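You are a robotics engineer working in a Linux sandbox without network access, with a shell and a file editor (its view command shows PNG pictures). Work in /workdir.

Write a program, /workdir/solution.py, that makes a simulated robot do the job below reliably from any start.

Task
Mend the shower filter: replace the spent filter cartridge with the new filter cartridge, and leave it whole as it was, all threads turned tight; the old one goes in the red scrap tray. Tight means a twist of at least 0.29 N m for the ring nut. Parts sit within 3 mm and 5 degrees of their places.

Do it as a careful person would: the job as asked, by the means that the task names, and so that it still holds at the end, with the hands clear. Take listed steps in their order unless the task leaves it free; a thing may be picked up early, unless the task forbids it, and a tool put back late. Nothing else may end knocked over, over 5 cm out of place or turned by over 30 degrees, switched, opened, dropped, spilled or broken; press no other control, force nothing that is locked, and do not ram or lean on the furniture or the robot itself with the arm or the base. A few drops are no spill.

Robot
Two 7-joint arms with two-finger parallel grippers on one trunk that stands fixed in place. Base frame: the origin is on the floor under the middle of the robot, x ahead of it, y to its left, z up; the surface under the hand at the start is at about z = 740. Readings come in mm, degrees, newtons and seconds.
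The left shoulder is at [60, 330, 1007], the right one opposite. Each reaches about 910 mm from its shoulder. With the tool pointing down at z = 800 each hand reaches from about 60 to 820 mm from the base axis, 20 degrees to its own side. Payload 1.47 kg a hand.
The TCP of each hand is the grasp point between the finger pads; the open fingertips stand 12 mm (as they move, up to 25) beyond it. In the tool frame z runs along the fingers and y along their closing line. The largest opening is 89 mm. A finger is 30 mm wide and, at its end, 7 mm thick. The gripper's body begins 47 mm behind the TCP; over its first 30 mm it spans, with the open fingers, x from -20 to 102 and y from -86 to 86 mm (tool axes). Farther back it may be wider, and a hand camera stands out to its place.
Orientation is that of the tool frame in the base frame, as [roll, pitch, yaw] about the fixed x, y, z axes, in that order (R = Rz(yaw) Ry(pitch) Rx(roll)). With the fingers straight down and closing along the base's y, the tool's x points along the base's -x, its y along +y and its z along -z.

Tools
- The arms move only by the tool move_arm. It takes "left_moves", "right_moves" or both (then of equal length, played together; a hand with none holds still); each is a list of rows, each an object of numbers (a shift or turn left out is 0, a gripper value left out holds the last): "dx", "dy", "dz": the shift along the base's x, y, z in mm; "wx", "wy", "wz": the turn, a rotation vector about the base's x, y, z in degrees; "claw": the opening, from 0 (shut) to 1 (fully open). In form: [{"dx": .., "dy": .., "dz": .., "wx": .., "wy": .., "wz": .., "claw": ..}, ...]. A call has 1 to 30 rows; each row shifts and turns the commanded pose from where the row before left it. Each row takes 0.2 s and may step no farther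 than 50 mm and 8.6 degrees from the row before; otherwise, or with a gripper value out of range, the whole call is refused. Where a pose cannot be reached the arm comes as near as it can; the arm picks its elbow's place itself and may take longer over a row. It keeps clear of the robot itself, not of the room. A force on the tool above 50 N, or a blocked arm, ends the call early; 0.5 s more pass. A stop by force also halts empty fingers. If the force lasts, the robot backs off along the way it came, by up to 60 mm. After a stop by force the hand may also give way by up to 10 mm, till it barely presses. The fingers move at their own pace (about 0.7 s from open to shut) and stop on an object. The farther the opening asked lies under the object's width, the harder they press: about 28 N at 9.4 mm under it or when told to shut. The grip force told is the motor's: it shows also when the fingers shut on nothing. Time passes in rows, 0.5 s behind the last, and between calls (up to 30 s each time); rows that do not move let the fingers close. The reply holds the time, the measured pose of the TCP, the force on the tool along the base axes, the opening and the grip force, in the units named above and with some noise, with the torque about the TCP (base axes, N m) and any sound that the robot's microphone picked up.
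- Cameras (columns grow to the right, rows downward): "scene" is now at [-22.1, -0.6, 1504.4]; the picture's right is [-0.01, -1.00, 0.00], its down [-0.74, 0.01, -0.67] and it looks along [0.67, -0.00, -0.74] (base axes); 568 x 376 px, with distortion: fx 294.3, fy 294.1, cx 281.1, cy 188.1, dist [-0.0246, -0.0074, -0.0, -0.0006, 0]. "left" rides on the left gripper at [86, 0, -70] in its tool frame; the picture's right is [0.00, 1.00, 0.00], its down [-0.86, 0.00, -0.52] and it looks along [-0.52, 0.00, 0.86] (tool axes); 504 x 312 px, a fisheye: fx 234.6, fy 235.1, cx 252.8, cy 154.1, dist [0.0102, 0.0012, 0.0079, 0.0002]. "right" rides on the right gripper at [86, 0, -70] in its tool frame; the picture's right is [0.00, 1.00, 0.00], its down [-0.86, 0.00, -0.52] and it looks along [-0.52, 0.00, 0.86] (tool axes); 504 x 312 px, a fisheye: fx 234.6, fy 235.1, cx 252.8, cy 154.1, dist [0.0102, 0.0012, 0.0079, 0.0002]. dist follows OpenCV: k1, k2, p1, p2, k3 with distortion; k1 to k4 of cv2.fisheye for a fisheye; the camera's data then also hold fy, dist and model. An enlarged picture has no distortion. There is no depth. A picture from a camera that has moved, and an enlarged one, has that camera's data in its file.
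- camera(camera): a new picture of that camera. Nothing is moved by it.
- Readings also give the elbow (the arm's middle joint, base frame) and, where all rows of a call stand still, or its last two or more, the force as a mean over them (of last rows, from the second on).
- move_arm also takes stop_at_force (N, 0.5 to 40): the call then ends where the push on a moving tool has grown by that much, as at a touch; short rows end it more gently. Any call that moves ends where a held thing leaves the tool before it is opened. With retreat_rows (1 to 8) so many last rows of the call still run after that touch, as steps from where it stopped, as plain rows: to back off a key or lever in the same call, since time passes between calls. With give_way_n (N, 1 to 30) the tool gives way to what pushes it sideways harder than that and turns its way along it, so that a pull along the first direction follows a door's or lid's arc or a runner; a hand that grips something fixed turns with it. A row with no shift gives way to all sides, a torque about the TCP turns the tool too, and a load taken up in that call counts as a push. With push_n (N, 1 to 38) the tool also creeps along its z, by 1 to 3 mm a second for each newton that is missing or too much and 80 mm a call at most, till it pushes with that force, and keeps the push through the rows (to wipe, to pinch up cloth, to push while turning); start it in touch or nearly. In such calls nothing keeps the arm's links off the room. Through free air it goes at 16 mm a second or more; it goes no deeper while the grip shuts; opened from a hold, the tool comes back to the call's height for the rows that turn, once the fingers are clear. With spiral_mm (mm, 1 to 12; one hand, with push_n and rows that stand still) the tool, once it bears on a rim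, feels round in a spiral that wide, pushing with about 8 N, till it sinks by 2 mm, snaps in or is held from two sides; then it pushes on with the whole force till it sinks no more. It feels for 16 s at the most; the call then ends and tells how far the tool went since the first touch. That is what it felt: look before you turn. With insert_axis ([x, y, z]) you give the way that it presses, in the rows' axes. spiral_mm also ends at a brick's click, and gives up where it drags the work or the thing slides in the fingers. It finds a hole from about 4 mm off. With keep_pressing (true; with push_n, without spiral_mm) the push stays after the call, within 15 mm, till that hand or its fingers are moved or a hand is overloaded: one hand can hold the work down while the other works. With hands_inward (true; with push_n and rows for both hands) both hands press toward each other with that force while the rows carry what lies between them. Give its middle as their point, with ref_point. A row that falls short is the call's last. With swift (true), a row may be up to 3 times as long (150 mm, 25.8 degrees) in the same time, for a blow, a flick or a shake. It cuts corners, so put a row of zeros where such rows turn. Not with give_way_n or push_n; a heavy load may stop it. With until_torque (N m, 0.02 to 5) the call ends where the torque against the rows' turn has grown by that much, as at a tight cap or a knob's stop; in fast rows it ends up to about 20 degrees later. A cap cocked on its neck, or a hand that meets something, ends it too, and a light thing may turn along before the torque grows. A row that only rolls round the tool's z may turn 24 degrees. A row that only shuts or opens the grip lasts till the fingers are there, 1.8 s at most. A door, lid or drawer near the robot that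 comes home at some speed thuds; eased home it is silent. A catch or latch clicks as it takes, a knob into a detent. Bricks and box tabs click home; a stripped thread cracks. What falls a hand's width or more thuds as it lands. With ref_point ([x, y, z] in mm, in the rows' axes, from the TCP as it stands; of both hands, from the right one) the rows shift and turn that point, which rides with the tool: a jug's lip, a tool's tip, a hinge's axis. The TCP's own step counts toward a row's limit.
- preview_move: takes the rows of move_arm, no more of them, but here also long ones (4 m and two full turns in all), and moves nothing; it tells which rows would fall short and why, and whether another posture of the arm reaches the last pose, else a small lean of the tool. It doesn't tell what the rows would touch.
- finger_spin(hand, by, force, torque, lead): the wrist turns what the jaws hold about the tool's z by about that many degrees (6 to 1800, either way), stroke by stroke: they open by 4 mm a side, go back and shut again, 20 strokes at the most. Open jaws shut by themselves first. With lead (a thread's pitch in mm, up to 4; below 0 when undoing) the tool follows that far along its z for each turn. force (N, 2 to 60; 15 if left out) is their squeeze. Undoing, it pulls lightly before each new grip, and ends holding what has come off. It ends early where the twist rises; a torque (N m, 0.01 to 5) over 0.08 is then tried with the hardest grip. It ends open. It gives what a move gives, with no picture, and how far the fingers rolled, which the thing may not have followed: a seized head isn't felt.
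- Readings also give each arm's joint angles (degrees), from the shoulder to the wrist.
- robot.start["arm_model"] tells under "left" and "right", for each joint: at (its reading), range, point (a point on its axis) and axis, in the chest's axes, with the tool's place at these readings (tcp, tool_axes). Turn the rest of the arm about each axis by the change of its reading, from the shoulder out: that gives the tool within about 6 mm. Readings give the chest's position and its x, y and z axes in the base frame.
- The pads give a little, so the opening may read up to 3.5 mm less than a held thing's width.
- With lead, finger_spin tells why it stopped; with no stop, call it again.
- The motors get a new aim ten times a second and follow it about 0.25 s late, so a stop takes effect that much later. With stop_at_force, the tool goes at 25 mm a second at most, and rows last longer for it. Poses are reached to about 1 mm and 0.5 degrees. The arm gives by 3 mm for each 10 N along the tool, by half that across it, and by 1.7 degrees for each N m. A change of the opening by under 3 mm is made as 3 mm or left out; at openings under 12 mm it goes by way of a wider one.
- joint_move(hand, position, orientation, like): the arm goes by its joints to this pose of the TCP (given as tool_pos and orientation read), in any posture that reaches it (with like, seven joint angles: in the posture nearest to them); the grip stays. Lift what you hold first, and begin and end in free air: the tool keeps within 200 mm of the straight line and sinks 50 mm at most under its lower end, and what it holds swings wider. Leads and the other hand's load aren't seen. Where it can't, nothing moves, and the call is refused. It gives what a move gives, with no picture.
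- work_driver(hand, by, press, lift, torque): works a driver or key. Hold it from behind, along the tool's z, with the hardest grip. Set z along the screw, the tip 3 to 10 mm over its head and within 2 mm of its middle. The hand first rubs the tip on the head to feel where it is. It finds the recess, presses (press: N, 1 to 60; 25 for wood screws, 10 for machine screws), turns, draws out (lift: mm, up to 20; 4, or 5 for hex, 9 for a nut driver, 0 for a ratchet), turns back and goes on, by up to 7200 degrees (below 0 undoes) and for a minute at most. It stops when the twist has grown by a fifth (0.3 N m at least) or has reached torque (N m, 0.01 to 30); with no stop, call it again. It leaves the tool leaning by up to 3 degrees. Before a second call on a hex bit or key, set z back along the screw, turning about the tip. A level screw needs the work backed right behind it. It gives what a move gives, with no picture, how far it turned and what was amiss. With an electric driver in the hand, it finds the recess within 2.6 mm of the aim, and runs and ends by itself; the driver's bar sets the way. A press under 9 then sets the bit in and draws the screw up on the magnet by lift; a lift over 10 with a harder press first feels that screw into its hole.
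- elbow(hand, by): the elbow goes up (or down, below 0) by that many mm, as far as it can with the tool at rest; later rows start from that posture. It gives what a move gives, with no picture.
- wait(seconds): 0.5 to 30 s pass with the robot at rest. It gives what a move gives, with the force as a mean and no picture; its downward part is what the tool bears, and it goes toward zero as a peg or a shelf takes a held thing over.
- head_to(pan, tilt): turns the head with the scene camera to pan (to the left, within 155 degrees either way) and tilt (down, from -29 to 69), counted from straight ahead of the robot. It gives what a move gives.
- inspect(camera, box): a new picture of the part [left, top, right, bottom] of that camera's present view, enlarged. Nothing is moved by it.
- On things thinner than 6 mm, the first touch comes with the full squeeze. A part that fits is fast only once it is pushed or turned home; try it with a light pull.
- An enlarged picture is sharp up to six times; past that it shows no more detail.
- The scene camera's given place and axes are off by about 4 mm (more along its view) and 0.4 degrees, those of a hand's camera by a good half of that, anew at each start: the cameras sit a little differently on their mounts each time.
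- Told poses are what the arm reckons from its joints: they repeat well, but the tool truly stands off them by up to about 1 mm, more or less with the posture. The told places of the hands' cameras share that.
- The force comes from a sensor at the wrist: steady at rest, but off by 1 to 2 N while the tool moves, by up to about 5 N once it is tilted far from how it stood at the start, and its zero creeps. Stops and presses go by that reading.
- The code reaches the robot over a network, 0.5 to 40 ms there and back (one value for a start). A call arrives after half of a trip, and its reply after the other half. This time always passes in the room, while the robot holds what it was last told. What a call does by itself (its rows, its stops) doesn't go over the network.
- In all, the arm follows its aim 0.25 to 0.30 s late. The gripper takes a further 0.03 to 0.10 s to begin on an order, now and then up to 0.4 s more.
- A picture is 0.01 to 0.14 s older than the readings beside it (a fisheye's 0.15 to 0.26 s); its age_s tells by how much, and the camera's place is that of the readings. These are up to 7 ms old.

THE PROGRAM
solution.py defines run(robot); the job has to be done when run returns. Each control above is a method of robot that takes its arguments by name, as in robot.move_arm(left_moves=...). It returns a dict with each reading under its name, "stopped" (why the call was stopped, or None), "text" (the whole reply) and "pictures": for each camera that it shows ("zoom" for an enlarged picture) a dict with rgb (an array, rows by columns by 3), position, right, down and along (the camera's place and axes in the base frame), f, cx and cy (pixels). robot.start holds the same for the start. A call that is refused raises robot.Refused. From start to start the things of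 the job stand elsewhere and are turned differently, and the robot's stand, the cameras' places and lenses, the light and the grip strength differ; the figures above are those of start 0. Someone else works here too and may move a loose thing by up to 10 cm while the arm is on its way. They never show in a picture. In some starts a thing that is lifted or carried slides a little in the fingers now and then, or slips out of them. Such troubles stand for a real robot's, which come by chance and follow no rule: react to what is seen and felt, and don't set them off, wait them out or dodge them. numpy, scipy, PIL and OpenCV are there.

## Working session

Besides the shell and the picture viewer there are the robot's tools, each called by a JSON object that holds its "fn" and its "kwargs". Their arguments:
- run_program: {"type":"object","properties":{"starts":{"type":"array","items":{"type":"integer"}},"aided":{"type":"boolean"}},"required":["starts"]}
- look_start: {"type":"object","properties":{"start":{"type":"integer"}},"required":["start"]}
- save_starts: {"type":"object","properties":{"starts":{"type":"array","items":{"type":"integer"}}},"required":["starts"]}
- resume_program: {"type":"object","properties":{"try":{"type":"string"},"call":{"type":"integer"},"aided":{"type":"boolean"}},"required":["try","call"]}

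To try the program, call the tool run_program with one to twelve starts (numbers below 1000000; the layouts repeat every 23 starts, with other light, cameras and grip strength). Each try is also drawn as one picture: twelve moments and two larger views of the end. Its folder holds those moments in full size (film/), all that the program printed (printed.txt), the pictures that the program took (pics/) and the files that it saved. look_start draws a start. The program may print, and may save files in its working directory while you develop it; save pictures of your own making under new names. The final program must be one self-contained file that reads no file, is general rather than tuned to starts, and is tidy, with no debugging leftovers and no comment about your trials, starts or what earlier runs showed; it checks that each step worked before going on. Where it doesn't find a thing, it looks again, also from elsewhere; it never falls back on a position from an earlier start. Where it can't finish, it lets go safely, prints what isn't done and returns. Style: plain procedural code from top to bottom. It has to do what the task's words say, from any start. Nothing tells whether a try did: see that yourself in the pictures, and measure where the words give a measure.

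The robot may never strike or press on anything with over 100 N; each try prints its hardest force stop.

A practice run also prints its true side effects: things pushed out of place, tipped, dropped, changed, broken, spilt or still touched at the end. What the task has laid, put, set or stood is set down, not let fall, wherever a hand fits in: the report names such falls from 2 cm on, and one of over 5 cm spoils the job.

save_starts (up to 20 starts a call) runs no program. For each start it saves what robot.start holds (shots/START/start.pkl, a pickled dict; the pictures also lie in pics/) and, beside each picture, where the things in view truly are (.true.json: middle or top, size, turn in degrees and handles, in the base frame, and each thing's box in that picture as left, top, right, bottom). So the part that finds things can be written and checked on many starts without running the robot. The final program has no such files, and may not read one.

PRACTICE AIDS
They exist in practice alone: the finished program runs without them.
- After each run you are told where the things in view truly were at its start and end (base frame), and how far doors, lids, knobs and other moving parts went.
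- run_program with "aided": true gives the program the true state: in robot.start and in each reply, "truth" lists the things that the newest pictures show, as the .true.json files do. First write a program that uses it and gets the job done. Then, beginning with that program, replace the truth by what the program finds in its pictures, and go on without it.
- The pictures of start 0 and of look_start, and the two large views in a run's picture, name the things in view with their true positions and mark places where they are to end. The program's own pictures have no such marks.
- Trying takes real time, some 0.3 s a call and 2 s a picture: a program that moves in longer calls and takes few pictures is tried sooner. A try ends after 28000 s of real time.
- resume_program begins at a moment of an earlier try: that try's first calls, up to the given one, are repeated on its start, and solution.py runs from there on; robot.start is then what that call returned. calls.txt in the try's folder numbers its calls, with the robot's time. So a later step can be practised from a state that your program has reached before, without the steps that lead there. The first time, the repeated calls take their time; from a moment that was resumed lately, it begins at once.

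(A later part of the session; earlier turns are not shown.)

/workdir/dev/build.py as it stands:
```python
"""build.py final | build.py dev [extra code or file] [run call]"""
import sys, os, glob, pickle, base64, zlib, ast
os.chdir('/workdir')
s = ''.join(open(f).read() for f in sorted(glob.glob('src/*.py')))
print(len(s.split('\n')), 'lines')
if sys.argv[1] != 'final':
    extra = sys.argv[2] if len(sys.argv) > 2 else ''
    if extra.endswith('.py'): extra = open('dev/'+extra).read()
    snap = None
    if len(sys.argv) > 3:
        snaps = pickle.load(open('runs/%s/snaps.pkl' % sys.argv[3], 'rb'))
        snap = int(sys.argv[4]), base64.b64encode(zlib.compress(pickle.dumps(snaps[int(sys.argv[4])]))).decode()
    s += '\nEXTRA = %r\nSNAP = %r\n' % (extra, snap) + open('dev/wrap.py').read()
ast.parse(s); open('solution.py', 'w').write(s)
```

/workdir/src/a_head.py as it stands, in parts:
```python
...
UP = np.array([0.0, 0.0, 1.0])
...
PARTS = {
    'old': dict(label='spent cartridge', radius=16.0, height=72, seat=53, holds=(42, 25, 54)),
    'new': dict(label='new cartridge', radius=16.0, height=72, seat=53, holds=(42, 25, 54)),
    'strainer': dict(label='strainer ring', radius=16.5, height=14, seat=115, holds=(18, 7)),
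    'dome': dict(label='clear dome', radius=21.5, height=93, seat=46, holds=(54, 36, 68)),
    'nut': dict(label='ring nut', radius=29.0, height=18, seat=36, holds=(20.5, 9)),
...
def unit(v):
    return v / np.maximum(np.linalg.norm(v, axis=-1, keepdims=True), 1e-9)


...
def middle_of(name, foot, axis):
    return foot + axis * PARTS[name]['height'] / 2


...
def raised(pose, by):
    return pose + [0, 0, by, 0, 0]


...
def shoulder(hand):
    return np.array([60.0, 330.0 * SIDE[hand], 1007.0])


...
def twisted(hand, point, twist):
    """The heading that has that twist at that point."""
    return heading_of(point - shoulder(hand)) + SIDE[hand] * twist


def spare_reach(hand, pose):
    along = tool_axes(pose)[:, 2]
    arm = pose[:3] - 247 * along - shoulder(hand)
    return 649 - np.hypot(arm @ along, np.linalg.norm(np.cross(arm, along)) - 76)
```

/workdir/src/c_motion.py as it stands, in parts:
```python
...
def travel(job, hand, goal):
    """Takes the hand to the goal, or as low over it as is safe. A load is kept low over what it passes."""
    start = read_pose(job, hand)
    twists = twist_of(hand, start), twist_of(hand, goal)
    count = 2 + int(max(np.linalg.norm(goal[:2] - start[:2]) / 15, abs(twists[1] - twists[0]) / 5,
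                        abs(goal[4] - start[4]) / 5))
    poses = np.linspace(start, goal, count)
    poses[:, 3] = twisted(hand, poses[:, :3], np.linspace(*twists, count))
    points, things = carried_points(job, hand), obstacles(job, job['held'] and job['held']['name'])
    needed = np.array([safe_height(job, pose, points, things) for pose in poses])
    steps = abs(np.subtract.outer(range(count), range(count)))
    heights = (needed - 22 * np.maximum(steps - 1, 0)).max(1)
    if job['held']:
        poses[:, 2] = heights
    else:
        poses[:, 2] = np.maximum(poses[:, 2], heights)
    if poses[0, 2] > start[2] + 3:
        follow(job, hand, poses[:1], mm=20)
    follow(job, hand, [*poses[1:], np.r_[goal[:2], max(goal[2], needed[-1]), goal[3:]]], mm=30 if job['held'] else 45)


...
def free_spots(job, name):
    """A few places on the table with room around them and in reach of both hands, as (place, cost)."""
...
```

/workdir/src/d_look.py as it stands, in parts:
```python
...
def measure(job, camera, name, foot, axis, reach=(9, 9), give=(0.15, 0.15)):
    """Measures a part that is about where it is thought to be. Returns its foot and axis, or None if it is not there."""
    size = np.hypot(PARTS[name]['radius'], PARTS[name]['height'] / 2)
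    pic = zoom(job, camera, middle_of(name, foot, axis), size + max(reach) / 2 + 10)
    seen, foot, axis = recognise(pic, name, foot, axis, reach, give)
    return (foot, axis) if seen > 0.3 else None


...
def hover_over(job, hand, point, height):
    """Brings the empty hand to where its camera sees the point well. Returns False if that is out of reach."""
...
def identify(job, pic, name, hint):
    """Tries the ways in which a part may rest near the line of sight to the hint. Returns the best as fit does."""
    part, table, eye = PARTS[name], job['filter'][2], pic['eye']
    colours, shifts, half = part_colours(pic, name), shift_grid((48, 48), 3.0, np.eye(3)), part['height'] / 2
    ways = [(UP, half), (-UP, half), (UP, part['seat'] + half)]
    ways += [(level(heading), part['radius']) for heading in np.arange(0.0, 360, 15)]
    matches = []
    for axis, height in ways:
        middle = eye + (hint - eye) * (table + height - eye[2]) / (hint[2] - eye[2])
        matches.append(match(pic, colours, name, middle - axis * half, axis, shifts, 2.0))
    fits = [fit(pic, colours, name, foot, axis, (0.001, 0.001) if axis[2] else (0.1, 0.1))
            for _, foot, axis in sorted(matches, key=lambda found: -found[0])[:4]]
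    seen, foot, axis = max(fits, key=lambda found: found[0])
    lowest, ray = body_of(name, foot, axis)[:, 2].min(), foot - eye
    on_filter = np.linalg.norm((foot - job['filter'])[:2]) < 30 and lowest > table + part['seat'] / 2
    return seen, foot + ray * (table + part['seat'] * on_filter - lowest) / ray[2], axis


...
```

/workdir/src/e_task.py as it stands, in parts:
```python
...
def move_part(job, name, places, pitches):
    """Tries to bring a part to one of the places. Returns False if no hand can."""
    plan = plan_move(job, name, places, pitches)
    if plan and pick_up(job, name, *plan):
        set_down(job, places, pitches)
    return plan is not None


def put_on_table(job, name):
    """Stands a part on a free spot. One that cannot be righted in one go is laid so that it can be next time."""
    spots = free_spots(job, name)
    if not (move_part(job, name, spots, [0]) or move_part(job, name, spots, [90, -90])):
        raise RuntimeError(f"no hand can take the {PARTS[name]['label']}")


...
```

```bash
cd /workdir && cut -c1-210 runs/024_start0/log.txt
```

```text
rough filter [642. -96. 740.]
   #3 s strainer seen 0.81 [652.5 -99.  859.5] tilt 0.0 moved [10.5 -3.   4.5] | true [658.0, -100.0, 862.0] tilt 0 err [-5.5  1.   4.5]
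   #4 l strainer seen 0.95 [ 653.5 -100.4  859.4] tilt 0.0 moved [11.5 -4.4  4.4] | true [658.0, -100.0, 862.0] tilt 0 err [-4.5 -0.4  4.4]
   #5 l strainer seen 0.87 [ 656.1 -101.3  861.4] tilt 0.0 moved [ 2.6 -0.9  2. ] | true [658.0, -100.0, 862.0] tilt 0 err [-1.9 -1.3  6.4]
   #6 l strainer seen 0.94 [ 654.3 -101.9  860. ] tilt 0.0 moved [-1.8 -0.6 -1.4] | true [658.0, -100.0, 862.0] tilt 0 err [-3.7 -1.9  5. ]
   #7 r strainer seen 0.97 [655.6 -99.4 856.1] tilt 0.0 moved [ 1.3  2.6 -3.9] | true [658.0, -100.0, 862.0] tilt 0 err [-2.4  0.6  1.1]
   #8 r strainer seen 0.87 [656.8 -98.9 857. ] tilt 0.0 moved [1.2 0.5 0.9] | true [658.0, -100.0, 862.0] tilt 0 err [-1.2  1.1  2. ]
   #9 r strainer seen 0.96 [657.4 -98.2 856.7] tilt 0.0 moved [ 0.5  0.6 -0.4] | true [658.0, -100.0, 862.0] tilt 0 err [-0.6  1.8  1.7]
   #10 r strainer seen 0.98 [656.3 -98.4 856.3] tilt 0.0 moved [-1.1 -0.2 -0.4] | true [658.0, -100.0, 862.0] tilt 0 err [-1.7  1.6  1.3]
filter [ 657.7 -100.1  740.3] errors [-0.4  1.   6. ] [-1.  -0.6  2. ] [ 0.4 -0.4  0.5]
== stock call 23 t=38 tight
   #13 s ident new at [500.   0. 762.] seen 0.00 [583.  -51.4 756.3] tilt 90 head 150 | true [541.0, -120.0, 776.0] tilt 0 err [ 10.8  86.6 -19.6]
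   #14 s ident new at [ 658. -100.  829.] seen 0.04 [721.  -89.6 756.3] tilt 89 head -148 | true [541.0, -120.0, 776.0] tilt 0 err [149.6  11.2 -18.8]
   #15 s ident new at [ 570. -126.  762.] seen 0.73 [ 539.1 -120.6  740.3] tilt 0 head 83 | true [541.0, -120.0, 776.0] tilt 0 err [-1.9 -0.6  0.3]
   tray [702.  162.  744.3] [698.0, 160.0, 744.0] {'new': 'table', 'old': 'filter', 'strainer': 'filter', 'dome': 'filter', 'nut': 'filter'}
unscrew t=42 right -72 -12
   #16 r nut seen 0.49 [ 657.5 -100.4  784.6] tilt 0.0 moved [-0.3 -0.3 -0.1] | true [658.0, -100.0, 793.0] tilt 0 err [-0.5 -0.4  0.6]
== stock call 252 t=413 free
   #19 s ident new at [ 539. -121.  776.] seen 0.71 [ 539.  -120.6  740.3] tilt 0 head 78 | true [541.0, -120.0, 776.0] tilt 0 err [-2.  -0.6  0.3]
   tray [702.  162.  744.3] [698.0, 160.0, 744.0] {'new': 'table', 'old': 'filter', 'strainer': 'filter', 'dome': 'filter', 'nut': 'filter'}
pick_up t=417 dome right [650.5 -97.2 851.5 -22.   35. ] twist 43 hold 54
   #20 r dome seen 0.71 [ 657.2 -100.1  786.5] tilt 0.0 moved [-0.5 -0.1  0.1] | true [658.0, -100.0, 832.0] tilt 0 err [-0.8 -0.1  1. ]
   #21 r dome seen 0.78 [ 657.3 -100.1  786.2] tilt 0.0 moved [ 0.1  0.  -0.3] | true [658.0, -100.0, 832.0] tilt 0 err [-0.7 -0.1  0.7]
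   #22 r dome seen 0.78 [657.4 -99.8 898.2] tilt 0.0 moved [-0.3 -0.3 -0. ] | true [658.0, -100.0, 945.0] tilt 0 err [-0.6  0.2 -0.3]
   #23 r dome seen 0.80 [529.4  19.9 771.1] tilt 0.3 moved [-0.   0.2  0.3] | true [530.0, 20.0, 817.0] tilt 0 err [-0.8 -0.   0.6]
lower t=442 [522.1  21.1 806.2  -6.3  34.6] twist 44 now [521.7  20.7 836.6  -6.1  34.9] held [30.9 -0.2 58.7] True
let_go t=446 [522.   21.1 806.2  -6.4  34.7]
   #24 r dome seen 0.95 [530.5  19.8 740.2] tilt 0.1 moved [ 0.5 -0.2 -0.2] | true [530.0, 20.0, 786.0] tilt 0 err [ 0.4 -0.2  0.7]
== stock call 275 t=449 free
   #27 s ident new at [ 539. -121.  776.] seen 0.72 [ 539.  -120.6  740.3] tilt 0 head 113 | true [541.0, -120.0, 776.0] tilt 0 err [-2.  -0.6  0.3]
   #28 s ident strainer at [ 658. -100.  762.] seen 0.06 [642.3 -96.4 756.9] tilt 90 head 45 | true [658.0, -100.0, 862.0] tilt 0 err [ -10.7    8.5 -105.1]
   #29 s ident strainer at [ 658. -100.  862.] seen 0.91 [ 657.7 -100.1  855.3] tilt 0 head 171 | true [658.0, -100.0, 862.0] tilt 0 err [-0.3 -0.1  0.3]
   #30 r strainer seen 0.94 [658.1 -99.8 855.9] tilt 0.0 moved [0.4 0.3 0.6] | true [658.0, -100.0, 862.0] tilt 0 err [0.1 0.2 0.9]
   #31 s ident dome at [530.  20. 787.] seen 0.79 [528.4  21.1 740.3] tilt 0 head -13 | true [530.0, 20.0, 786.0] tilt 0 err [-1.6  1.1  0.8]
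   #32 s ident nut at [530.  20. 762.] seen 0.50 [528.3  21.3 740.3] tilt 0 head 79 | true [530.0, 20.0, 749.0] tilt 0 err [-1.7  1.3  0.3]
   tray [702.  162.  744.3] [698.0, 160.0, 744.0] {'new': 'table', 'old': 'filter', 'strainer': 'filter', 'dome': 'table', 'nut': 'table'}
pick_up t=468 strainer right [650.4 -96.7 887.4 -22.   35. ] twist 44 hold 18
   #33 r strainer seen 1.00 [ 657.7 -100.   855.5] tilt 0.0 moved [-0.5 -0.2 -0.4] | true [658.0, -100.0, 862.0] tilt 0 err [-0.3 -0.   0.5]
   #34 r strainer seen 0.94 [ 657.9 -100.   855.4] tilt 0.0 moved [ 0.2  0.  -0. ] | true [658.0, -100.0, 862.0] tilt 0 err [-0.1 -0.   0.4]
   #35 r strainer seen 0.68 [ 657.4 -100.1  883.3] tilt 0.3 moved [-0.2 -0.2 -0.3] | true [658.0, -100.0, 890.0] tilt 0 err [-0.6 -0.1  0.3]
   #36 r strainer seen 0.73 [ 430.2 -218.7  758.7] tilt 0.4 moved [-0.4  0.3  0.2] | true [431.0, -219.0, 765.0] tilt 0 err [-0.8  0.3  0.7]
lower t=490 [ 423.4 -216.4  772.   -26.4   34.7] twist 44 now [ 423.4 -216.8  790.4  -26.7   34.7] held [11.8 -0.2 30.3] False
let_go t=493 [ 423.7 -217.2  772.2  -26.7   34.7]
   #37 r strainer seen 0.95 [ 430.8 -220.8  740.5] tilt 0.2 moved [ 0.6  0.1 -0.1] | true [431.0, -220.0, 747.0] tilt 0 err [-0.2 -0.7  0.5]
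== stock call 307 t=497 free
   #40 s ident new at [ 539. -121.  776.] seen 0.71 [ 539.  -120.6  740.3] tilt 0 head 116 | true [541.0, -120.0, 776.0] tilt 0 err [-2.  -0.6  0.3]
   #41 s ident strainer at [ 431. -221.  747.] seen 0.94 [ 427.7 -221.1  740.3] tilt 0 head 145 | true [431.0, -220.0, 747.0] tilt 0 err [-3.3 -1.1  0.3]
   #42 s ident dome at [530.  20. 787.] seen 0.78 [528.4  21.1 740.3] tilt 0 head -41 | true [530.0, 20.0, 786.0] tilt 0 err [-1.6  1.1  0.8]
   #43 s ident nut at [530.  20. 749.] seen 0.50 [528.5  21.2 740.3] tilt 0 head 92 | true [530.0, 20.0, 749.0] tilt 0 err [-1.5  1.2  0.3]
   tray [702.  162.  744.3] [698.0, 160.0, 744.0] {'new': 'table', 'old': 'filter', 'strainer': 'table', 'dome': 'table', 'nut': 'table'}
pick_up t=501 old left [ 649.5 -101.1  847.3    7.3   35. ] twist 43 hold 42
   #44 l old seen 0.95 [ 658.1 -100.2  793.4] tilt 0.0 moved [ 0.3 -0.2  0. ] | true [658.0, -100.0, 829.0] tilt 0 err [ 0.1 -0.2  0.4]
   #45 l old seen 0.79 [ 657.8 -100.1  793.6] tilt 0.0 moved [-0.3  0.2  0.2] | true [658.0, -100.0, 829.0] tilt 0 err [-0.2 -0.1  0.6]
   #46 l old seen 0.56 [ 657.8 -100.1  824.3] tilt 0.2 moved [-0.   0.5  0. ] | true [658.0, -100.0, 860.0] tilt 1 err [-0.3 -0.2  0.3]
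      t=523 left [683.5, 97.3, 842.1] F [0.0, 0.5, -0.2] ['stopped in row 14 (left hand): the held thing left the tool; the commanded pose is now the measured one']
Setback: the spent cartridge slipped out of the fingers.
== stock call 326 t=523 free
   #49 s ident old at [692. 101. 762.] seen 0.99 [674.2  58.1 812.3] tilt 180 head -62 | true [685.0, 58.0, 776.0] tilt 0 err [-10.8   0.1   0.3]
   #50 s ident new at [ 539. -121.  776.] seen 0.72 [ 539.  -120.5  740.3] tilt 0 head 119 | true [541.0, -120.0, 776.0] tilt 0 err [-2.  -0.5  0.3]
   #51 s ident strainer at [ 431. -221.  747.] seen 0.94 [ 427.7 -221.1  740.3] tilt 0 head 147 | true [431.0, -220.0, 747.0] tilt 0 err [-3.3 -1.1  0.3]
   #52 s ident dome at [530.  20. 787.] seen 0.77 [528.4  21.1 740.3] tilt 0 head -10 | true [530.0, 20.0, 786.0] tilt 0 err [-1.6  1.1  0.8]
   #53 s ident nut at [530.  20. 749.] seen 0.51 [528.5  21.2 740.3] tilt 0 head 175 | true [530.0, 20.0, 749.0] tilt 0 err [-1.5  1.2  0.3]
   tray [702.  162.  744.3] [698.0, 160.0, 744.0] {'new': 'table', 'old': 'table', 'strainer': 'table', 'dome': 'table', 'nut': 'table'}
pick_up t=530 old left [676.9  67.1 781.5 253.1  40. ] twist 276 hold 42
   #54 l old seen 0.93 [684.9  57.4 802.4] tilt 180.0 moved [ 10.7  -0.8 -10. ] | true [685.0, 58.0, 776.0] tilt 0 err [-0.1 -0.6 -9.6]
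== stock call 340 t=544 free
   #57 s ident old at [685.  57. 766.] seen 0.98 [683.8  59.1 740.3] tilt 0 head 97 | true [685.0, 58.0, 776.0] tilt 0 err [-1.2  1.1  0.3]
   #58 s ident new at [ 539. -121.  776.] seen 0.72 [ 539.  -120.6  740.3] tilt 0 head 96 | true [541.0, -120.0, 776.0] tilt 0 err [-2.  -0.6  0.3]
   #59 s ident strainer at [ 431. -221.  747.] seen 0.94 [ 427.7 -221.1  740.3] tilt 0 head 143 | true [431.0, -220.0, 747.0] tilt 0 err [-3.3 -1.1  0.3]
   #60 s ident dome at [530.  20. 787.] seen 0.77 [528.4  21.1 740.3] tilt 0 head -15 | true [530.0, 20.0, 786.0] tilt 0 err [-1.6  1.1  0.8]
   #61 s ident nut at [530.  20. 749.] seen 0.51 [528.4  21.2 740.3] tilt 0 head 139 | true [530.0, 20.0, 749.0] tilt 0 err [-1.6  1.2  0.3]
   tray [702.  162.  744.3] [698.0, 160.0, 744.0] {'new': 'table', 'old': 'table', 'strainer': 'table', 'dome': 'table', 'nut': 'table'}
pick_up t=552 old left [678.4  52.8 794.3  49.5  35. ] twist 74 hold 42
   #62 l old seen 0.97 [684.3  57.7 740.3] tilt 0.0 moved [ 0.5 -1.4 -0.1] | true [685.0, 58.0, 776.0] tilt 0 err [-0.7 -0.3  0.3]
   #63 l old seen 0.76 [684.3  57.5 740.3] tilt 0.0 moved [ 0.  -0.2  0.1] | true [685.0, 58.0, 776.0] tilt 0 err [-0.7 -0.5  0.3]
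      t=572 left [679.3, 51.2, 839.5] F [-0.2, 0.4, 0.1] ['stopped in row 11 (left hand): the held thing left the tool; the commanded pose is now the measured one']
Setback: the spent cartridge slipped out of the fingers.
== stock call 358 t=572 free
   #66 s ident old at [684.  57. 762.] seen 0.93 [677.1  46.4 756.3] tilt 89 head -121 | true [660.0, 15.0, 756.0] tilt 90 err [-1.6  0.7  1. ]
   #67 s ident new at [ 539. -121.  776.] seen 0.72 [ 539.  -120.5  740.3] tilt 0 head 112 | true [541.0, -120.0, 776.0] tilt 0 err [-2.  -0.5  0.3]
   #68 s ident strainer at [ 431. -221.  747.] seen 0.95 [ 427.7 -221.1  740.3] tilt 0 head 146 | true [431.0, -220.0, 747.0] tilt 0 err [-3.3 -1.1  0.3]
   #69 s ident dome at [530.  20. 787.] seen 0.77 [528.4  21.1 740.3] tilt 0 head -7 | true [530.0, 20.0, 786.0] tilt 0 err [-1.6  1.1  0.8]
   #70 s ident nut at [530.  20. 749.] seen 0.51 [528.5  21.2 740.3] tilt 0 head -161 | true [530.0, 20.0, 749.0] tilt 0 err [-1.5  1.2  0.3]
   tray [702.  162.  744.3] [698.0, 160.0, 744.0] {'new': 'table', 'old': 'table', 'strainer': 'table', 'dome': 'table', 'nut': 'table'}
pick_up t=579 old right [ 650.6    2.9  771.7 -121.3  -38. ] twist 151 hold 42
   #71 r old seen 0.98 [677.5  45.6 756.4] tilt 90.1 moved [ 0.4 -0.8  0. ] | true [660.0, 15.0, 756.0] tilt 90 err [-0.6 -0.5  0.3]
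   #72 r old seen 0.91 [677.6  45.5 755.8] tilt 90.1 moved [ 0.  -0.  -0.6] | true [660.0, 15.0, 756.0] tilt 90 err [-0.6 -0.6 -0.3]
   #73 r old seen 0.61 [677.2  45.7 782.4] tilt 89.9 moved [0.3 0.5 0.1] | true [660.0, 15.0, 782.0] tilt 90 err [-0.7 -0.5  0.4]
      t=603 right [664.7, 64.6, 842.1] F [0.0, 0.5, -0.8] ['right hand out of reach, approached as far as the arm can: row 9 (row 9: the arm is stretched; short by 3.0 mm']
Setback: the right hand did not get there (out of reach).
put_aside t=603 
   #74 r old seen 0.61 [655.4  96.8 799.1] tilt 54.3 moved [-0.2  0.1 -0.6] | true [664.0, 69.0, 820.0] tilt 53 err [-0.6 -0.3  0.1]
   #75 r old seen 0.60 [429.4 140.8 758.6] tilt 0.1 moved [0.1 0.2 0.4] | true [429.0, 141.0, 794.0] tilt 1 err [ 0.4 -0.2  0.6]
lower t=610 [414.5 140.2 791.9  -1.2  52.3] twist 54 now [414.1 140.1 809.9  -1.   52.6] held [31.4  0.1 43.8] False
let_go t=613 [415.1 140.9 792.3  -1.3  52.4]
   #76 r old seen 0.81 [431.  140.2 740.3] tilt 0.1 moved [ 0.4 -0.4 -0.4] | true [431.0, 141.0, 776.0] tilt 0 err [-0.  -0.8  0.3]
== stock call 389 t=617 free
   #79 s ident old at [431. 140. 776.] seen 0.97 [428.9 143.1 740.3] tilt 0 head -160 | true [431.0, 141.0, 776.0] tilt 0 err [-2.1  2.1  0.3]
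   #80 s ident new at [ 539. -121.  776.] seen 0.72 [ 539.  -120.6  740.3] tilt 0 head 99 | true [541.0, -120.0, 776.0] tilt 0 err [-2.  -0.6  0.3]
   #81 s ident strainer at [ 431. -221.  747.] seen 0.94 [ 427.7 -221.1  740.3] tilt 0 head 147 | true [431.0, -220.0, 747.0] tilt 0 err [-3.3 -1.1  0.3]
   #82 s ident dome at [530.  20. 787.] seen 0.77 [528.4  21.1 740.3] tilt 0 head -21 | true [530.0, 20.0, 786.0] tilt 0 err [-1.6  1.1  0.8]
   #83 s ident nut at [530.  20. 749.] seen 0.50 [528.4  21.2 740.3] tilt 0 head -144 | true [530.0, 20.0, 749.0] tilt 0 err [-1.6  1.2  0.3]
   tray [702.  162.  744.3] [698.0, 160.0, 744.0] {'new': 'table', 'old': 'table', 'strainer': 'table', 'dome': 'table', 'nut': 'table'}
pick_up t=622 old left [422.7 139.4 794.2   5.9  35. ] twist 34 hold 42
   #84 l old seen 1.00 [431.2 140.3 740.3] tilt 0.1 moved [0.2 0.1 0. ] | true [431.0, 141.0, 776.0] tilt 0 err [ 0.1 -0.7  0.3]
   #85 l old seen 0.80 [430.8 140.3 740.4] tilt 0.1 moved [-0.3 -0.   0. ] | true [431.0, 141.0, 776.0] tilt 0 err [-0.2 -0.7  0.4]
   #86 l old seen 0.59 [431.7 140.7 758.5] tilt 0.2 moved [0.5 0.4 0.4] | true [432.0, 141.0, 794.0] tilt 0 err [-0.3 -0.4  0.5]
   #87 l old seen 0.44 [701.9 162.6 758.7] tilt 0.2 moved [ 0.  -0.4 -0.3] | true [702.0, 163.0, 794.0] tilt 0 err [-0.2 -0.4  0.7]
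lower t=646 [694.4 157.9 797.8  28.3  34.7] twist 44 now [694.7 156.9 811.4  28.6  34.5] held [23.4  0.  48.9] False
let_go t=648 [695.2 157.7 798.   28.6  34.6]
   #88 l old seen 0.81 [701.6 162.2 744.9] tilt 0.1 moved [-1.   0.3  0.4] | true [703.0, 162.0, 780.0] tilt 0 err [-1.3  0.2  0.9]
== stock call 416 t=651 free
   #91 s ident old at [702. 162. 781.] seen 0.85 [705.9 164.8 740.3] tilt 0 head 106 | true [703.0, 162.0, 780.0] tilt 0 err [ 2.9  2.8 -3.7]
   #92 s ident new at [ 539. -121.  776.] seen 0.73 [ 539.  -120.6  740.3] tilt 0 head 108 | true [541.0, -120.0, 776.0] tilt 0 err [-2.  -0.6  0.3]
   #93 s ident strainer at [ 431. -221.  747.] seen 0.94 [ 427.7 -221.1  740.3] tilt 0 head 146 | true [431.0, -220.0, 747.0] tilt 0 err [-3.3 -1.1  0.3]
   #94 s ident dome at [530.  20. 787.] seen 0.77 [528.4  21.1 740.3] tilt 0 head -24 | true [530.0, 20.0, 786.0] tilt 0 err [-1.6  1.1  0.8]
   #95 s ident nut at [530.  20. 749.] seen 0.51 [528.5  21.2 740.3] tilt 0 head 109 | true [530.0, 20.0, 749.0] tilt 0 err [-1.5  1.2  0.3]
   tray [699.  162.  744.3] [698.0, 160.0, 744.0] {'new': 'table', 'old': 'tray', 'strainer': 'table', 'dome': 'table', 'nut': 'table'}
pick_up t=656 new right [ 531.8 -116.5  794.3  -29.4   35. ] twist 54 hold 42
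   #96 r new seen 0.93 [ 541. -121.  740.] tilt 0.0 moved [ 2.  -0.4 -0.4] | true [541.0, -120.0, 776.0] tilt 0 err [ 0. -1. -0.]
   #97 r new seen 0.57 [ 541.4 -121.   740.5] tilt 0.1 moved [0.4 0.  0.5] | true [541.0, -120.0, 776.0] tilt 0 err [ 0.4 -0.9  0.5]
   #98 r new seen 0.41 [ 540.7 -121.6  758.4] tilt 0.0 moved [-0.3 -0.3 -0.3] | true [541.0, -121.0, 794.0] tilt 0 err [-0.3 -0.5  0.4]
   #99 r new seen 0.41 [ 657.8 -100.7  823.6] tilt 0.3 moved [0.4 0.1 0. ] | true [658.0, -100.0, 859.0] tilt 0 err [-0.  -0.6  0.6]
lower t=678 [651.3 -94.1 847.8 -42.   35. ] twist 64 now [651.3 -94.7 877.7 -41.7  35.2] held [24.  -0.1 49.6] False
let_go t=682 [651.5 -93.9 847.8 -42.2  34.8]
   #100 r new seen 0.90 [657.5 -99.9 793.1] tilt 0.2 moved [-0.3 -0.  -0.2] | true [658.0, -100.0, 829.0] tilt 0 err [-0.4  0.1  0.1]
== stock call 443 t=684 free
   #103 s ident old at [702. 162. 781.] seen 0.86 [705.8 164.7 740.3] tilt 0 head 89 | true [703.0, 162.0, 780.0] tilt 0 err [ 2.8  2.7 -3.7]
   #104 s ident strainer at [ 431. -221.  747.] seen 0.94 [ 427.7 -221.   740.3] tilt 0 head 139 | true [431.0, -220.0, 747.0] tilt 0 err [-3.3 -0.9  0.3]
   #105 s ident dome at [530.  20. 787.] seen 0.78 [528.4  21.1 740.3] tilt 0 head -29 | true [530.0, 20.0, 786.0] tilt 0 err [-1.6  1.1  0.8]
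   #106 s ident nut at [530.  20. 749.] seen 0.50 [528.5  21.2 740.3] tilt 0 head -154 | true [530.0, 20.0, 749.0] tilt 0 err [-1.5  1.2  0.3]
   tray [699.  162.  744.3] [698.0, 160.0, 744.0] {'new': 'filter', 'old': 'tray', 'strainer': 'table', 'dome': 'table', 'nut': 'table'}
pick_up t=690 strainer right [ 426.6 -216.3  771.8  -46.6   25. ] twist 64 hold 18
   #107 r strainer seen 0.95 [ 430.8 -221.1  740.1] tilt 0.2 moved [-0.  -0.3 -0.4] | true [431.0, -220.0, 747.0] tilt 0 err [-0.2 -1.   0.1]
   #108 r strainer seen 1.00 [ 430.9 -220.5  740.5] tilt 0.2 moved [0.1 0.5 0.4] | true [431.0, -220.0, 747.0] tilt 0 err [-0.1 -0.5  0.5]
   #109 r strainer seen 0.70 [ 430.2 -221.   758.6] tilt 0.3 moved [ 0.  -0.7 -0.1] | true [430.0, -221.0, 765.0] tilt 0 err [0.2 0.  0.6]
   #110 r strainer seen 0.74 [657.3 -99.4 882.8] tilt 0.3 moved [-0.2  0.6 -0.2] | true [657.0, -99.0, 890.0] tilt 0 err [ 0.3 -0.4 -0.2]
lower t=713 [652.5 -98.  887.  -22.   25.1] twist 43 now [652.7 -98.4 914.2 -21.9  24.8] held [ 8.3  0.  31.1] False
let_go t=718 [652.8 -97.6 886.9 -21.9  25.4]
   #111 r strainer seen 1.00 [658.  -99.7 855.6] tilt 0.4 moved [-0.1  0.1  0.4] | true [658.0, -100.0, 862.0] tilt 0 err [0.  0.3 0.6]
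== stock call 470 t=720 free
   #114 s ident old at [702. 162. 781.] seen 0.85 [696.2 162.5 812.3] tilt 180 head -55 | true [703.0, 162.0, 780.0] tilt 0 err [-6.8  0.5 -3.7]
   #115 s ident dome at [530.  20. 787.] seen 0.79 [528.4  21.1 740.3] tilt 0 head -20 | true [530.0, 20.0, 786.0] tilt 0 err [-1.6  1.1  0.8]
   #116 s ident nut at [530.  20. 749.] seen 0.50 [528.4  21.2 740.3] tilt 0 head 151 | true [530.0, 20.0, 749.0] tilt 0 err [-1.6  1.2  0.3]
   tray [699.  162.  744.3] [698.0, 160.0, 744.0] {'new': 'filter', 'old': 'tray', 'strainer': 'filter', 'dome': 'table', 'nut': 'table'}
pick_up t=725 dome right [522.7  20.7 805.3  -6.4  35. ] twist 44 hold 54
   #117 r dome seen 0.95 [530.4  19.6 740.2] tilt 0.1 moved [-0.1 -0.2  0.1] | true [530.0, 20.0, 786.0] tilt 0 err [ 0.3 -0.3  0.7]
   #118 r dome seen 0.77 [530.1  19.8 740.3] tilt 0.1 moved [-0.2  0.1  0. ] | true [530.0, 20.0, 786.0] tilt 0 err [ 0.1 -0.2  0.8]
   #119 r dome seen 0.79 [528.9  19.4 769.4] tilt 0.1 moved [-0.6  0.  -0.8] | true [529.0, 19.0, 816.0] tilt 0 err [-0.1  0.4 -0.1]
   #120 r dome seen 0.76 [658.1 -99.5 899.6] tilt 0.3 moved [ 0.4 -0.2  0.1] | true [658.0, -99.0, 946.0] tilt 0 err [ 0.3 -0.7  0.1]
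lower t=748 [651.6 -96.2 852.4 -32.   35. ] twist 54 now [651.3 -96.5 965.4 -31.7  35.4] held [32.  -0.  58.3] True
let_go t=761 [651.8 -96.7 849.7 -32.4  34.9]
   #121 r dome seen 0.88 [ 657.5 -100.8  786. ] tilt 0.5 moved [-0.   0.2  2.4] | true [658.0, -100.0, 832.0] tilt 0 err [-0.3 -0.5  0.5]
== stock call 496 t=764 free
   #124 s ident old at [702. 162. 781.] seen 0.84 [705.9 164.7 740.3] tilt 0 head 99 | true [703.0, 162.0, 780.0] tilt 0 err [ 2.9  2.7 -3.7]
   #125 s ident strainer at [ 658. -100.  762.] seen 0.05 [667.6 -48.1 757. ] tilt 91 head -89 | true [658.0, -100.0, 862.0] tilt 0 err [   9.7   44.9 -105.1]
   #126 s ident strainer at [ 658. -100.  862.] seen 0.82 [ 657.5 -100.7  855.3] tilt 0 head 155 | true [658.0, -100.0, 862.0] tilt 0 err [-0.5 -0.7  0.3]
   #127 r strainer seen 0.90 [ 657.9 -100.3  856.2] tilt 0.4 moved [-0.2 -0.6  0.6] | true [658.0, -100.0, 862.0] tilt 0 err [-0.2 -0.3  1.2]
   #128 s ident nut at [ 658. -101.  762.] seen 0.57 [ 664.2 -101.4  776.3] tilt 0 head 130 | true [658.0, -100.0, 793.0] tilt 0 err [ 6.2 -1.4 -7.7]
   #129 r nut seen 0.52 [ 657.6 -100.4  784.5] tilt 0.0 moved [-6.5  1.   8.2] | true [658.0, -100.0, 793.0] tilt 0 err [-0.4 -0.4  0.5]
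   tray [699.  162.  744.3] [698.0, 160.0, 744.0] {'new': 'filter', 'old': 'tray', 'strainer': 'filter', 'dome': 'filter', 'nut': 'filter'}
screw_on t=789 right -72 -2
      t=1202 right [655.3, -92.4, 804.5] F [1.0, 1.2, -0.8] ['stopped in row 27 (right hand): the torque grew by the amount asked; the commanded pose is now the measured on']
nip_up t=1206 [ 657.6 -100.4  776.3]
   twist -0.14 at -2.2
   twist 0.08 at -5.3
   twist 0.06 at -8.1
   twist 0.23 at -10.9
   twist 0.42 at -14.0
   twist 0.51 at -16.8
   #130 r nut seen 0.48 [ 657.9 -100.4  776.6] tilt 0.0 moved [ 0.2 -0.1  0.2] | true [658.0, -100.0, 785.0] tilt 0 err [-0.1 -0.4  0.6]
== stock call 755 t=1295 tight
   #133 s ident old at [702. 162. 781.] seen 0.85 [696.2 162.5 812.3] tilt 180 head -56 | true [703.0, 162.0, 780.0] tilt 0 err [-6.8  0.5 -3.7]
   tray [699.  162.  744.3] [698.0, 160.0, 744.0] {'new': 'filter', 'old': 'tray', 'strainer': 'filter', 'dome': 'filter', 'nut': 'filter'}
Done.
```

View /workdir/runs/024_start0/film.png

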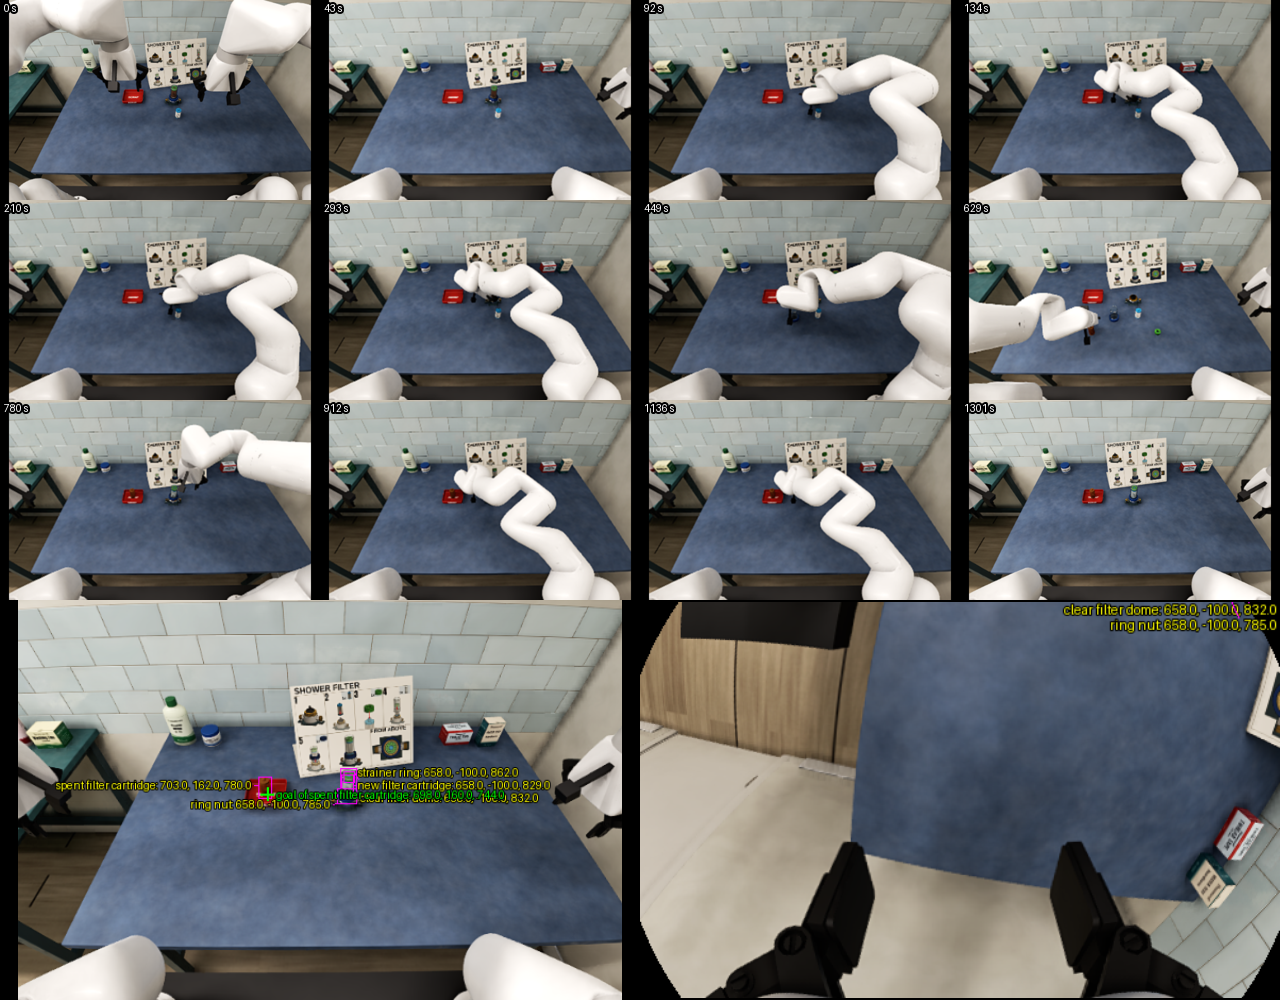

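```bash
cd /workdir && cat > dev/ed.py <<'E'
def sub(path, pairs):
    path = '/workdir/src/' + path
    s = open(path).read()
    for a, b in pairs:
        assert s.count(a) == 1, (path, a, s.count(a))
        s = s.replace(a, b)
    open(path, 'w').write(s)
E
cd dev && python3 - <<'E'
from ed import sub
sub('c_motion.py', [("""    poses[:, 3] = twisted(hand, poses[:, :3], np.linspace(*twists, count))
""", """    poses[:, 3] = twisted(hand, poses[:, :3], np.linspace(*twists, count))
    for pose in poses[1:-1]:
        while min(spare_reach(hand, pose), spare_reach(hand, raised(pose, 120))) < 8:
            pose[:3] -= 5 * unit(pose[:3] - shoulder(hand))
""")])
sub('d_look.py', [("""    ways = [(UP, half), (-UP, half), (UP, part['seat'] + half)]
""", """    ways = [(UP, half), (UP, part['seat'] + half)] + [(-UP, half)] * (name == 'dome')
""")])
E
cat > x_stage.py <<'E'
_steps = []
def views(job, name):
    p = job['parts'][name]
    for hand, h in (('right', 150), ('left', 150)):
        if hover_over(job, hand, middle_of(name, p['foot'], p['axis']), h):
            measure(job, hand, name, p['foot'], p['axis'])
def flip(job, name):
    p = job['parts'][name]; p['foot'] = p['foot']+p['axis']*PARTS[name]['height']; p['axis'] = -p['axis']
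def next_step(job):
    k = len(_steps); _steps.append(1)
    if k == 0: print(move_part(job, 'strainer', free_spots(job, 'strainer'), [90, -90]))
    if k == 1: views(job, 'strainer'); flip(job, 'strainer'); views(job, 'strainer'); print(move_part(job, 'strainer', free_spots(job, 'strainer'), [0]))
    if k == 2: views(job, 'strainer'); print(move_part(job, 'dome', free_spots(job, 'dome'), [90, -90]))
    if k == 3: views(job, 'dome'); views(job, 'nut'); print(move_part(job, 'new', free_spots(job, 'new'), [90, -90]))
    if k == 4: views(job, 'new'); put_on_table(job, 'dome')
    if k == 5: views(job, 'dome'); views(job, 'nut')
    return k < 5
E
cd .. && python3 dev/build.py dev x_stage.py 024_start0 416
```

```text
1152 lines
```

{"fn": "resume_program", "kwargs": {"try": "024_start0", "call": 416, "aided": true}}

```text
start 0: the program ran to its end; ended at 915 s after 166 calls; force stops 0; side effects: none; picture: runs/025_start0/film.png
truly, at the start (base frame, mm): new filter cartridge middle [541.0, -120.0, 776.0], turned -98.0 degrees; strainer ring middle [658.0, -100.0, 862.0], turned -90.0 degrees; clear filter dome middle [658.0, -100.0, 832.0], turned -90.0 degrees; ring nut middle [658.0, -100.0, 785.0], turned -90.0 degrees; spent filter cartridge middle [658.0, -100.0, 829.0], turned -90.0 degrees; scrap top [698.0, 160.0, 744.0], turned -90.0 degrees
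truly, at the end (base frame, mm): new filter cartridge middle [541.0, -120.0, 776.0], turned -98.0 degrees; strainer ring middle [431.0, -220.0, 747.0], turned -95.0 degrees; clear filter dome middle [532.0, 21.0, 786.0], turned -79.0 degrees; ring nut middle [532.0, 20.0, 749.0], turned -82.0 degrees; spent filter cartridge middle [703.0, 162.0, 780.0], turned 61.0 degrees; scrap top [698.0, 160.0, 744.0], turned -90.0 degrees
Done.
END t=915 cpu=17 made slips=0
```

```bash
cd /workdir && grep -v "ident old\|tray" runs/025_start0/log.txt | cut -c1-200
```

```text
== stock call 416 t=651 free
   #4 s ident new at [ 539. -121.  776.] seen 0.72 [ 539.  -120.6  740.3] tilt 0 head 105 | true [541.0, -120.0, 776.0] tilt 0 err [-2.  -0.6  0.3]
   #5 s ident strainer at [ 431. -221.  747.] seen 0.94 [ 427.7 -221.1  740.3] tilt 0 head 141 | true [431.0, -220.0, 747.0] tilt 0 err [-3.3 -1.1  0.3]
   #6 s ident dome at [530.  20. 787.] seen 0.77 [537.5  21.4 833.4] tilt 180 head -173 | true [530.0, 20.0, 786.0] tilt 0 err [7.4 1.4 0.9]
   #7 s ident nut at [530.  20. 749.] seen 0.51 [528.4  21.2 740.3] tilt 0 head -163 | true [530.0, 20.0, 749.0] tilt 0 err [-1.6  1.2  0.3]
False
== stock call 425 t=657 free
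   #11 s ident new at [ 539. -121.  776.] seen 0.72 [ 539.  -120.6  740.3] tilt 0 head 90 | true [541.0, -120.0, 776.0] tilt 0 err [-2.  -0.6  0.3]
   #12 s ident strainer at [ 431. -221.  747.] seen 0.94 [ 427.7 -221.1  740.3] tilt 0 head 141 | true [431.0, -220.0, 747.0] tilt 0 err [-3.3 -1.1  0.3]
   #13 s ident dome at [530.  20. 787.] seen 0.77 [528.4  21.1 740.3] tilt 0 head -26 | true [530.0, 20.0, 786.0] tilt 0 err [-1.6  1.1  0.8]
   #14 s ident nut at [530.  20. 749.] seen 0.50 [528.5  21.2 740.3] tilt 0 head -154 | true [530.0, 20.0, 749.0] tilt 0 err [-1.5  1.2  0.3]
   #15 r strainer seen 0.99 [ 431.3 -220.8  740.4] tilt 0.2 moved [ 0.4 -0.  -0.1] | true [431.0, -220.0, 747.0] tilt 0 err [ 0.3 -0.8  0.4]
   #16 l strainer seen 0.97 [ 430.9 -220.7  740. ] tilt 0.2 moved [ 0.1  0.1 -0.5] | true [431.0, -220.0, 747.0] tilt 0 err [-0.1 -0.7  0. ]
   #17 r strainer seen 0.99 [ 430.8 -220.9  754.4] tilt 179.8 moved [-0.1 -0.2 -0.1] | true [431.0, -220.0, 747.0] tilt 0 err [-0.2 -0.9  0.4]
   #18 l strainer seen 0.96 [ 431.  -220.9  754.6] tilt 179.8 moved [ 0.1 -0.2  0.1] | true [431.0, -220.0, 747.0] tilt 0 err [-0.1 -0.9  0.6]
False
== stock call 450 t=698 free
   #22 s ident new at [ 539. -121.  776.] seen 0.71 [ 539.  -120.6  740.3] tilt 0 head 109 | true [541.0, -120.0, 776.0] tilt 0 err [-2.  -0.6  0.3]
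   #23 s ident strainer at [ 431. -221.  747.] seen 0.94 [ 427.7 -221.1  740.3] tilt 0 head 141 | true [431.0, -220.0, 747.0] tilt 0 err [-3.3 -1.1  0.3]
   #24 s ident dome at [530.  20. 787.] seen 0.77 [528.4  21.1 740.3] tilt 0 head -14 | true [530.0, 20.0, 786.0] tilt 0 err [-1.6  1.1  0.8]
   #25 s ident nut at [530.  20. 749.] seen 0.50 [528.4  21.2 740.3] tilt 0 head 141 | true [530.0, 20.0, 749.0] tilt 0 err [-1.6  1.2  0.3]
   #26 r strainer seen 1.00 [ 431.  -220.9  754.4] tilt 179.8 moved [ 0.2 -0.2 -0.1] | true [431.0, -220.0, 747.0] tilt 0 err [ 0.  -0.9  0.4]
   #27 l strainer seen 0.98 [ 430.9 -220.8  754.7] tilt 179.8 moved [ 0.  -0.   0.2] | true [431.0, -220.0, 747.0] tilt 0 err [-0.1 -0.8  0.7]
pick_up t=722 dome right [522.7  20.7 805.3  -6.4  35. ] twist 44 hold 54
   #28 r dome seen 0.94 [530.2  19.6 740.4] tilt 0.1 moved [-0.3 -0.2  0.2] | true [530.0, 20.0, 786.0] tilt 0 err [ 0.2 -0.4  0.9]
   #29 r dome seen 0.72 [530.2  19.9 740.2] tilt 0.1 moved [-0.   0.3 -0.2] | true [530.0, 20.0, 786.0] tilt 0 err [ 0.1 -0.1  0.7]
   #30 r dome seen 0.72 [529.9  18.9 770.8] tilt 0.2 moved [-0.1 -0.3  0.3] | true [530.0, 19.0, 817.0] tilt 0 err [-0.1  0.   0.3]
   #31 r dome seen 0.81 [403.  162.7 787.4] tilt 89.7 moved [-0.1 -0.3 -0. ] | true [439.0, 135.0, 787.0] tilt 90 err [ 0.5 -1.1  0.7]
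lower t=751 [452.9 122.7 777.4 -38.2 -55.3] twist 87 now [452.4 122.5 795.2 -38.2 -55.3] held [30.1 -0.6 57.5] True
let_go t=754 [453.5 122.5 775.7 -38.2 -55.7]
   #32 r dome seen 0.95 [400.2 158.6 768.4] tilt 94.5 moved [-2.3 -3.3  0.3] | true [436.0, 131.0, 764.0] tilt 94 err [ 0.6 -1.1  0.8]
True
== stock call 487 t=758 free
   #36 s ident new at [ 539. -121.  776.] seen 0.71 [ 539.  -120.6  740.3] tilt 0 head 106 | true [541.0, -120.0, 776.0] tilt 0 err [-2.  -0.6  0.3]
   #37 s ident strainer at [ 431. -221.  747.] seen 0.94 [ 427.7 -221.1  740.3] tilt 0 head 144 | true [431.0, -220.0, 747.0] tilt 0 err [-3.3 -1.1  0.3]
   #38 s ident dome at [437. 130. 765.] seen 0.96 [477.4  97.  761.8] tilt 86 head 141 | true [436.0, 131.0, 764.0] tilt 94 err [ 5.3 -4.9  0.8]
   #39 s ident nut at [410. 156. 762.] seen 0.90 [404.2 156.1 769.3] tilt 88 head 142 | true [400.0, 159.0, 769.0] tilt 91 err [-2.9  2.6  0.6]
   #40 r dome seen 0.98 [398.8 159.  769. ] tilt 94.5 moved [-1.4  0.4  0.6] | true [436.0, 131.0, 764.0] tilt 94 err [-0.7 -0.7  1.4]
   #41 l dome seen 0.96 [399.2 158.9 769.3] tilt 94.5 moved [-1.   0.4  0.8] | true [436.0, 131.0, 764.0] tilt 94 err [-0.3 -0.7  1.6]
   #42 r nut seen 0.72 [406.9 153.3 768.5] tilt 88.1 moved [ 2.7 -2.8 -0.8] | true [400.0, 159.0, 769.0] tilt 91 err [-0.2 -0.1 -0.2]
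   #43 l nut seen 0.95 [407.  153.6 768.8] tilt 88.1 moved [ 2.8 -2.5 -0.5] | true [400.0, 159.0, 769.0] tilt 91 err [-0.1  0.2  0.1]
False
== stock call 514 t=800 free
   #47 s ident new at [ 539. -121.  776.] seen 0.72 [ 539.  -120.6  740.3] tilt 0 head 85 | true [541.0, -120.0, 776.0] tilt 0 err [-2.  -0.6  0.3]
   #48 s ident strainer at [ 431. -221.  747.] seen 0.95 [ 427.7 -221.1  740.3] tilt 0 head 143 | true [431.0, -220.0, 747.0] tilt 0 err [-3.3 -1.1  0.3]
   #49 s ident dome at [437. 130. 765.] seen 0.96 [477.5  97.  761.8] tilt 86 head 141 | true [436.0, 131.0, 764.0] tilt 94 err [ 5.3 -4.9  0.8]
   #50 s ident nut at [397. 162. 770.] seen 0.89 [389.8 167.3 770. ] tilt 92 head -38 | true [400.0, 159.0, 769.0] tilt 91 err [-3.2  2.7  0.6]
   #51 r new seen 0.89 [ 541.2 -121.2  740.1] tilt 0.0 moved [ 2.1 -0.6 -0.3] | true [541.0, -120.0, 776.0] tilt 0 err [ 0.2 -1.2  0.1]
   #52 l new seen 0.90 [ 541.5 -120.8  740.5] tilt 0.0 moved [ 2.4 -0.1  0.1] | true [541.0, -120.0, 776.0] tilt 0 err [ 0.5 -0.7  0.5]
pick_up t=825 dome right [460.  111.5 773.8 -38.2 -38. ] twist 86 hold 68
   #53 r dome seen 0.96 [399.9 158.8 768.5] tilt 94.5 moved [-0.3  0.2  0.1] | true [436.0, 131.0, 764.0] tilt 94 err [ 0.3 -0.9  0.8]
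   #54 r dome seen 0.96 [399.5 158.8 768.5] tilt 94.5 moved [-0.4  0.1  0.1] | true [436.0, 131.0, 764.0] tilt 94 err [-0.1 -0.8  0.9]
   #55 r dome seen 0.91 [400.  158.6 787.7] tilt 94.4 moved [ 0.1 -0.3 -0.1] | true [436.0, 130.0, 784.0] tilt 94 err [ 0.5 -0.   0.1]
   #56 r dome seen 0.78 [530.3  19.9 769.8] tilt 0.4 moved [ 0.3  0.1 -0.3] | true [531.0, 20.0, 816.0] tilt 0 err [-0.5 -0.3  0.3]
lower t=857 [519.8  25.  815.7 -26.3  56.1] twist 64 now [520.   25.5 845.4 -26.4  56. ] held [56.2  0.  51.4] True
let_go t=861 [519.9  25.  821.7 -25.9  56.3]
   #57 r dome seen 0.47 [532.1  20.1 740. ] tilt 0.2 moved [ 1.7  0.1 -6.4] | true [532.0, 21.0, 786.0] tilt 0 err [-0.1 -0.9  0.5]
== stock call 553 t=864 free
   #61 s ident new at [ 539. -121.  776.] seen 0.71 [ 539.  -120.5  740.3] tilt 0 head 96 | true [541.0, -120.0, 776.0] tilt 0 err [-2.  -0.5  0.3]
   #62 s ident strainer at [ 431. -221.  747.] seen 0.94 [ 427.7 -221.1  740.3] tilt 0 head 144 | true [431.0, -220.0, 747.0] tilt 0 err [-3.3 -1.1  0.3]
   #63 s ident dome at [532.  20. 787.] seen 0.80 [530.   21.4 740.3] tilt 0 head -3 | true [532.0, 21.0, 786.0] tilt 0 err [-2.   0.4  0.8]
   #64 s ident nut at [530.  20. 762.] seen 0.48 [529.6  21.4 740.3] tilt 0 head -129 | true [532.0, 20.0, 749.0] tilt 0 err [-2.4  1.4  0.3]
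   #65 r dome seen 0.90 [531.9  20.3 741. ] tilt 0.2 moved [-0.2  0.2  1. ] | true [532.0, 21.0, 786.0] tilt 0 err [-0.3 -0.7  1.5]
   #66 l dome seen 0.92 [531.8  20.1 741.2] tilt 0.2 moved [-0.3 -0.   1.2] | true [532.0, 21.0, 786.0] tilt 0 err [-0.4 -0.9  1.7]
   #67 r nut seen 0.48 [532.2  20.2 740.4] tilt 0.2 moved [ 1.9  0.2 -6. ] | true [532.0, 20.0, 749.0] tilt 0 err [0.2 0.2 0.4]
   #68 l nut seen 0.57 [531.8  19.8 741.1] tilt 0.2 moved [ 1.5 -0.3 -5.3] | true [532.0, 20.0, 749.0] tilt 0 err [-0.2 -0.2  1.1]
Done.
```

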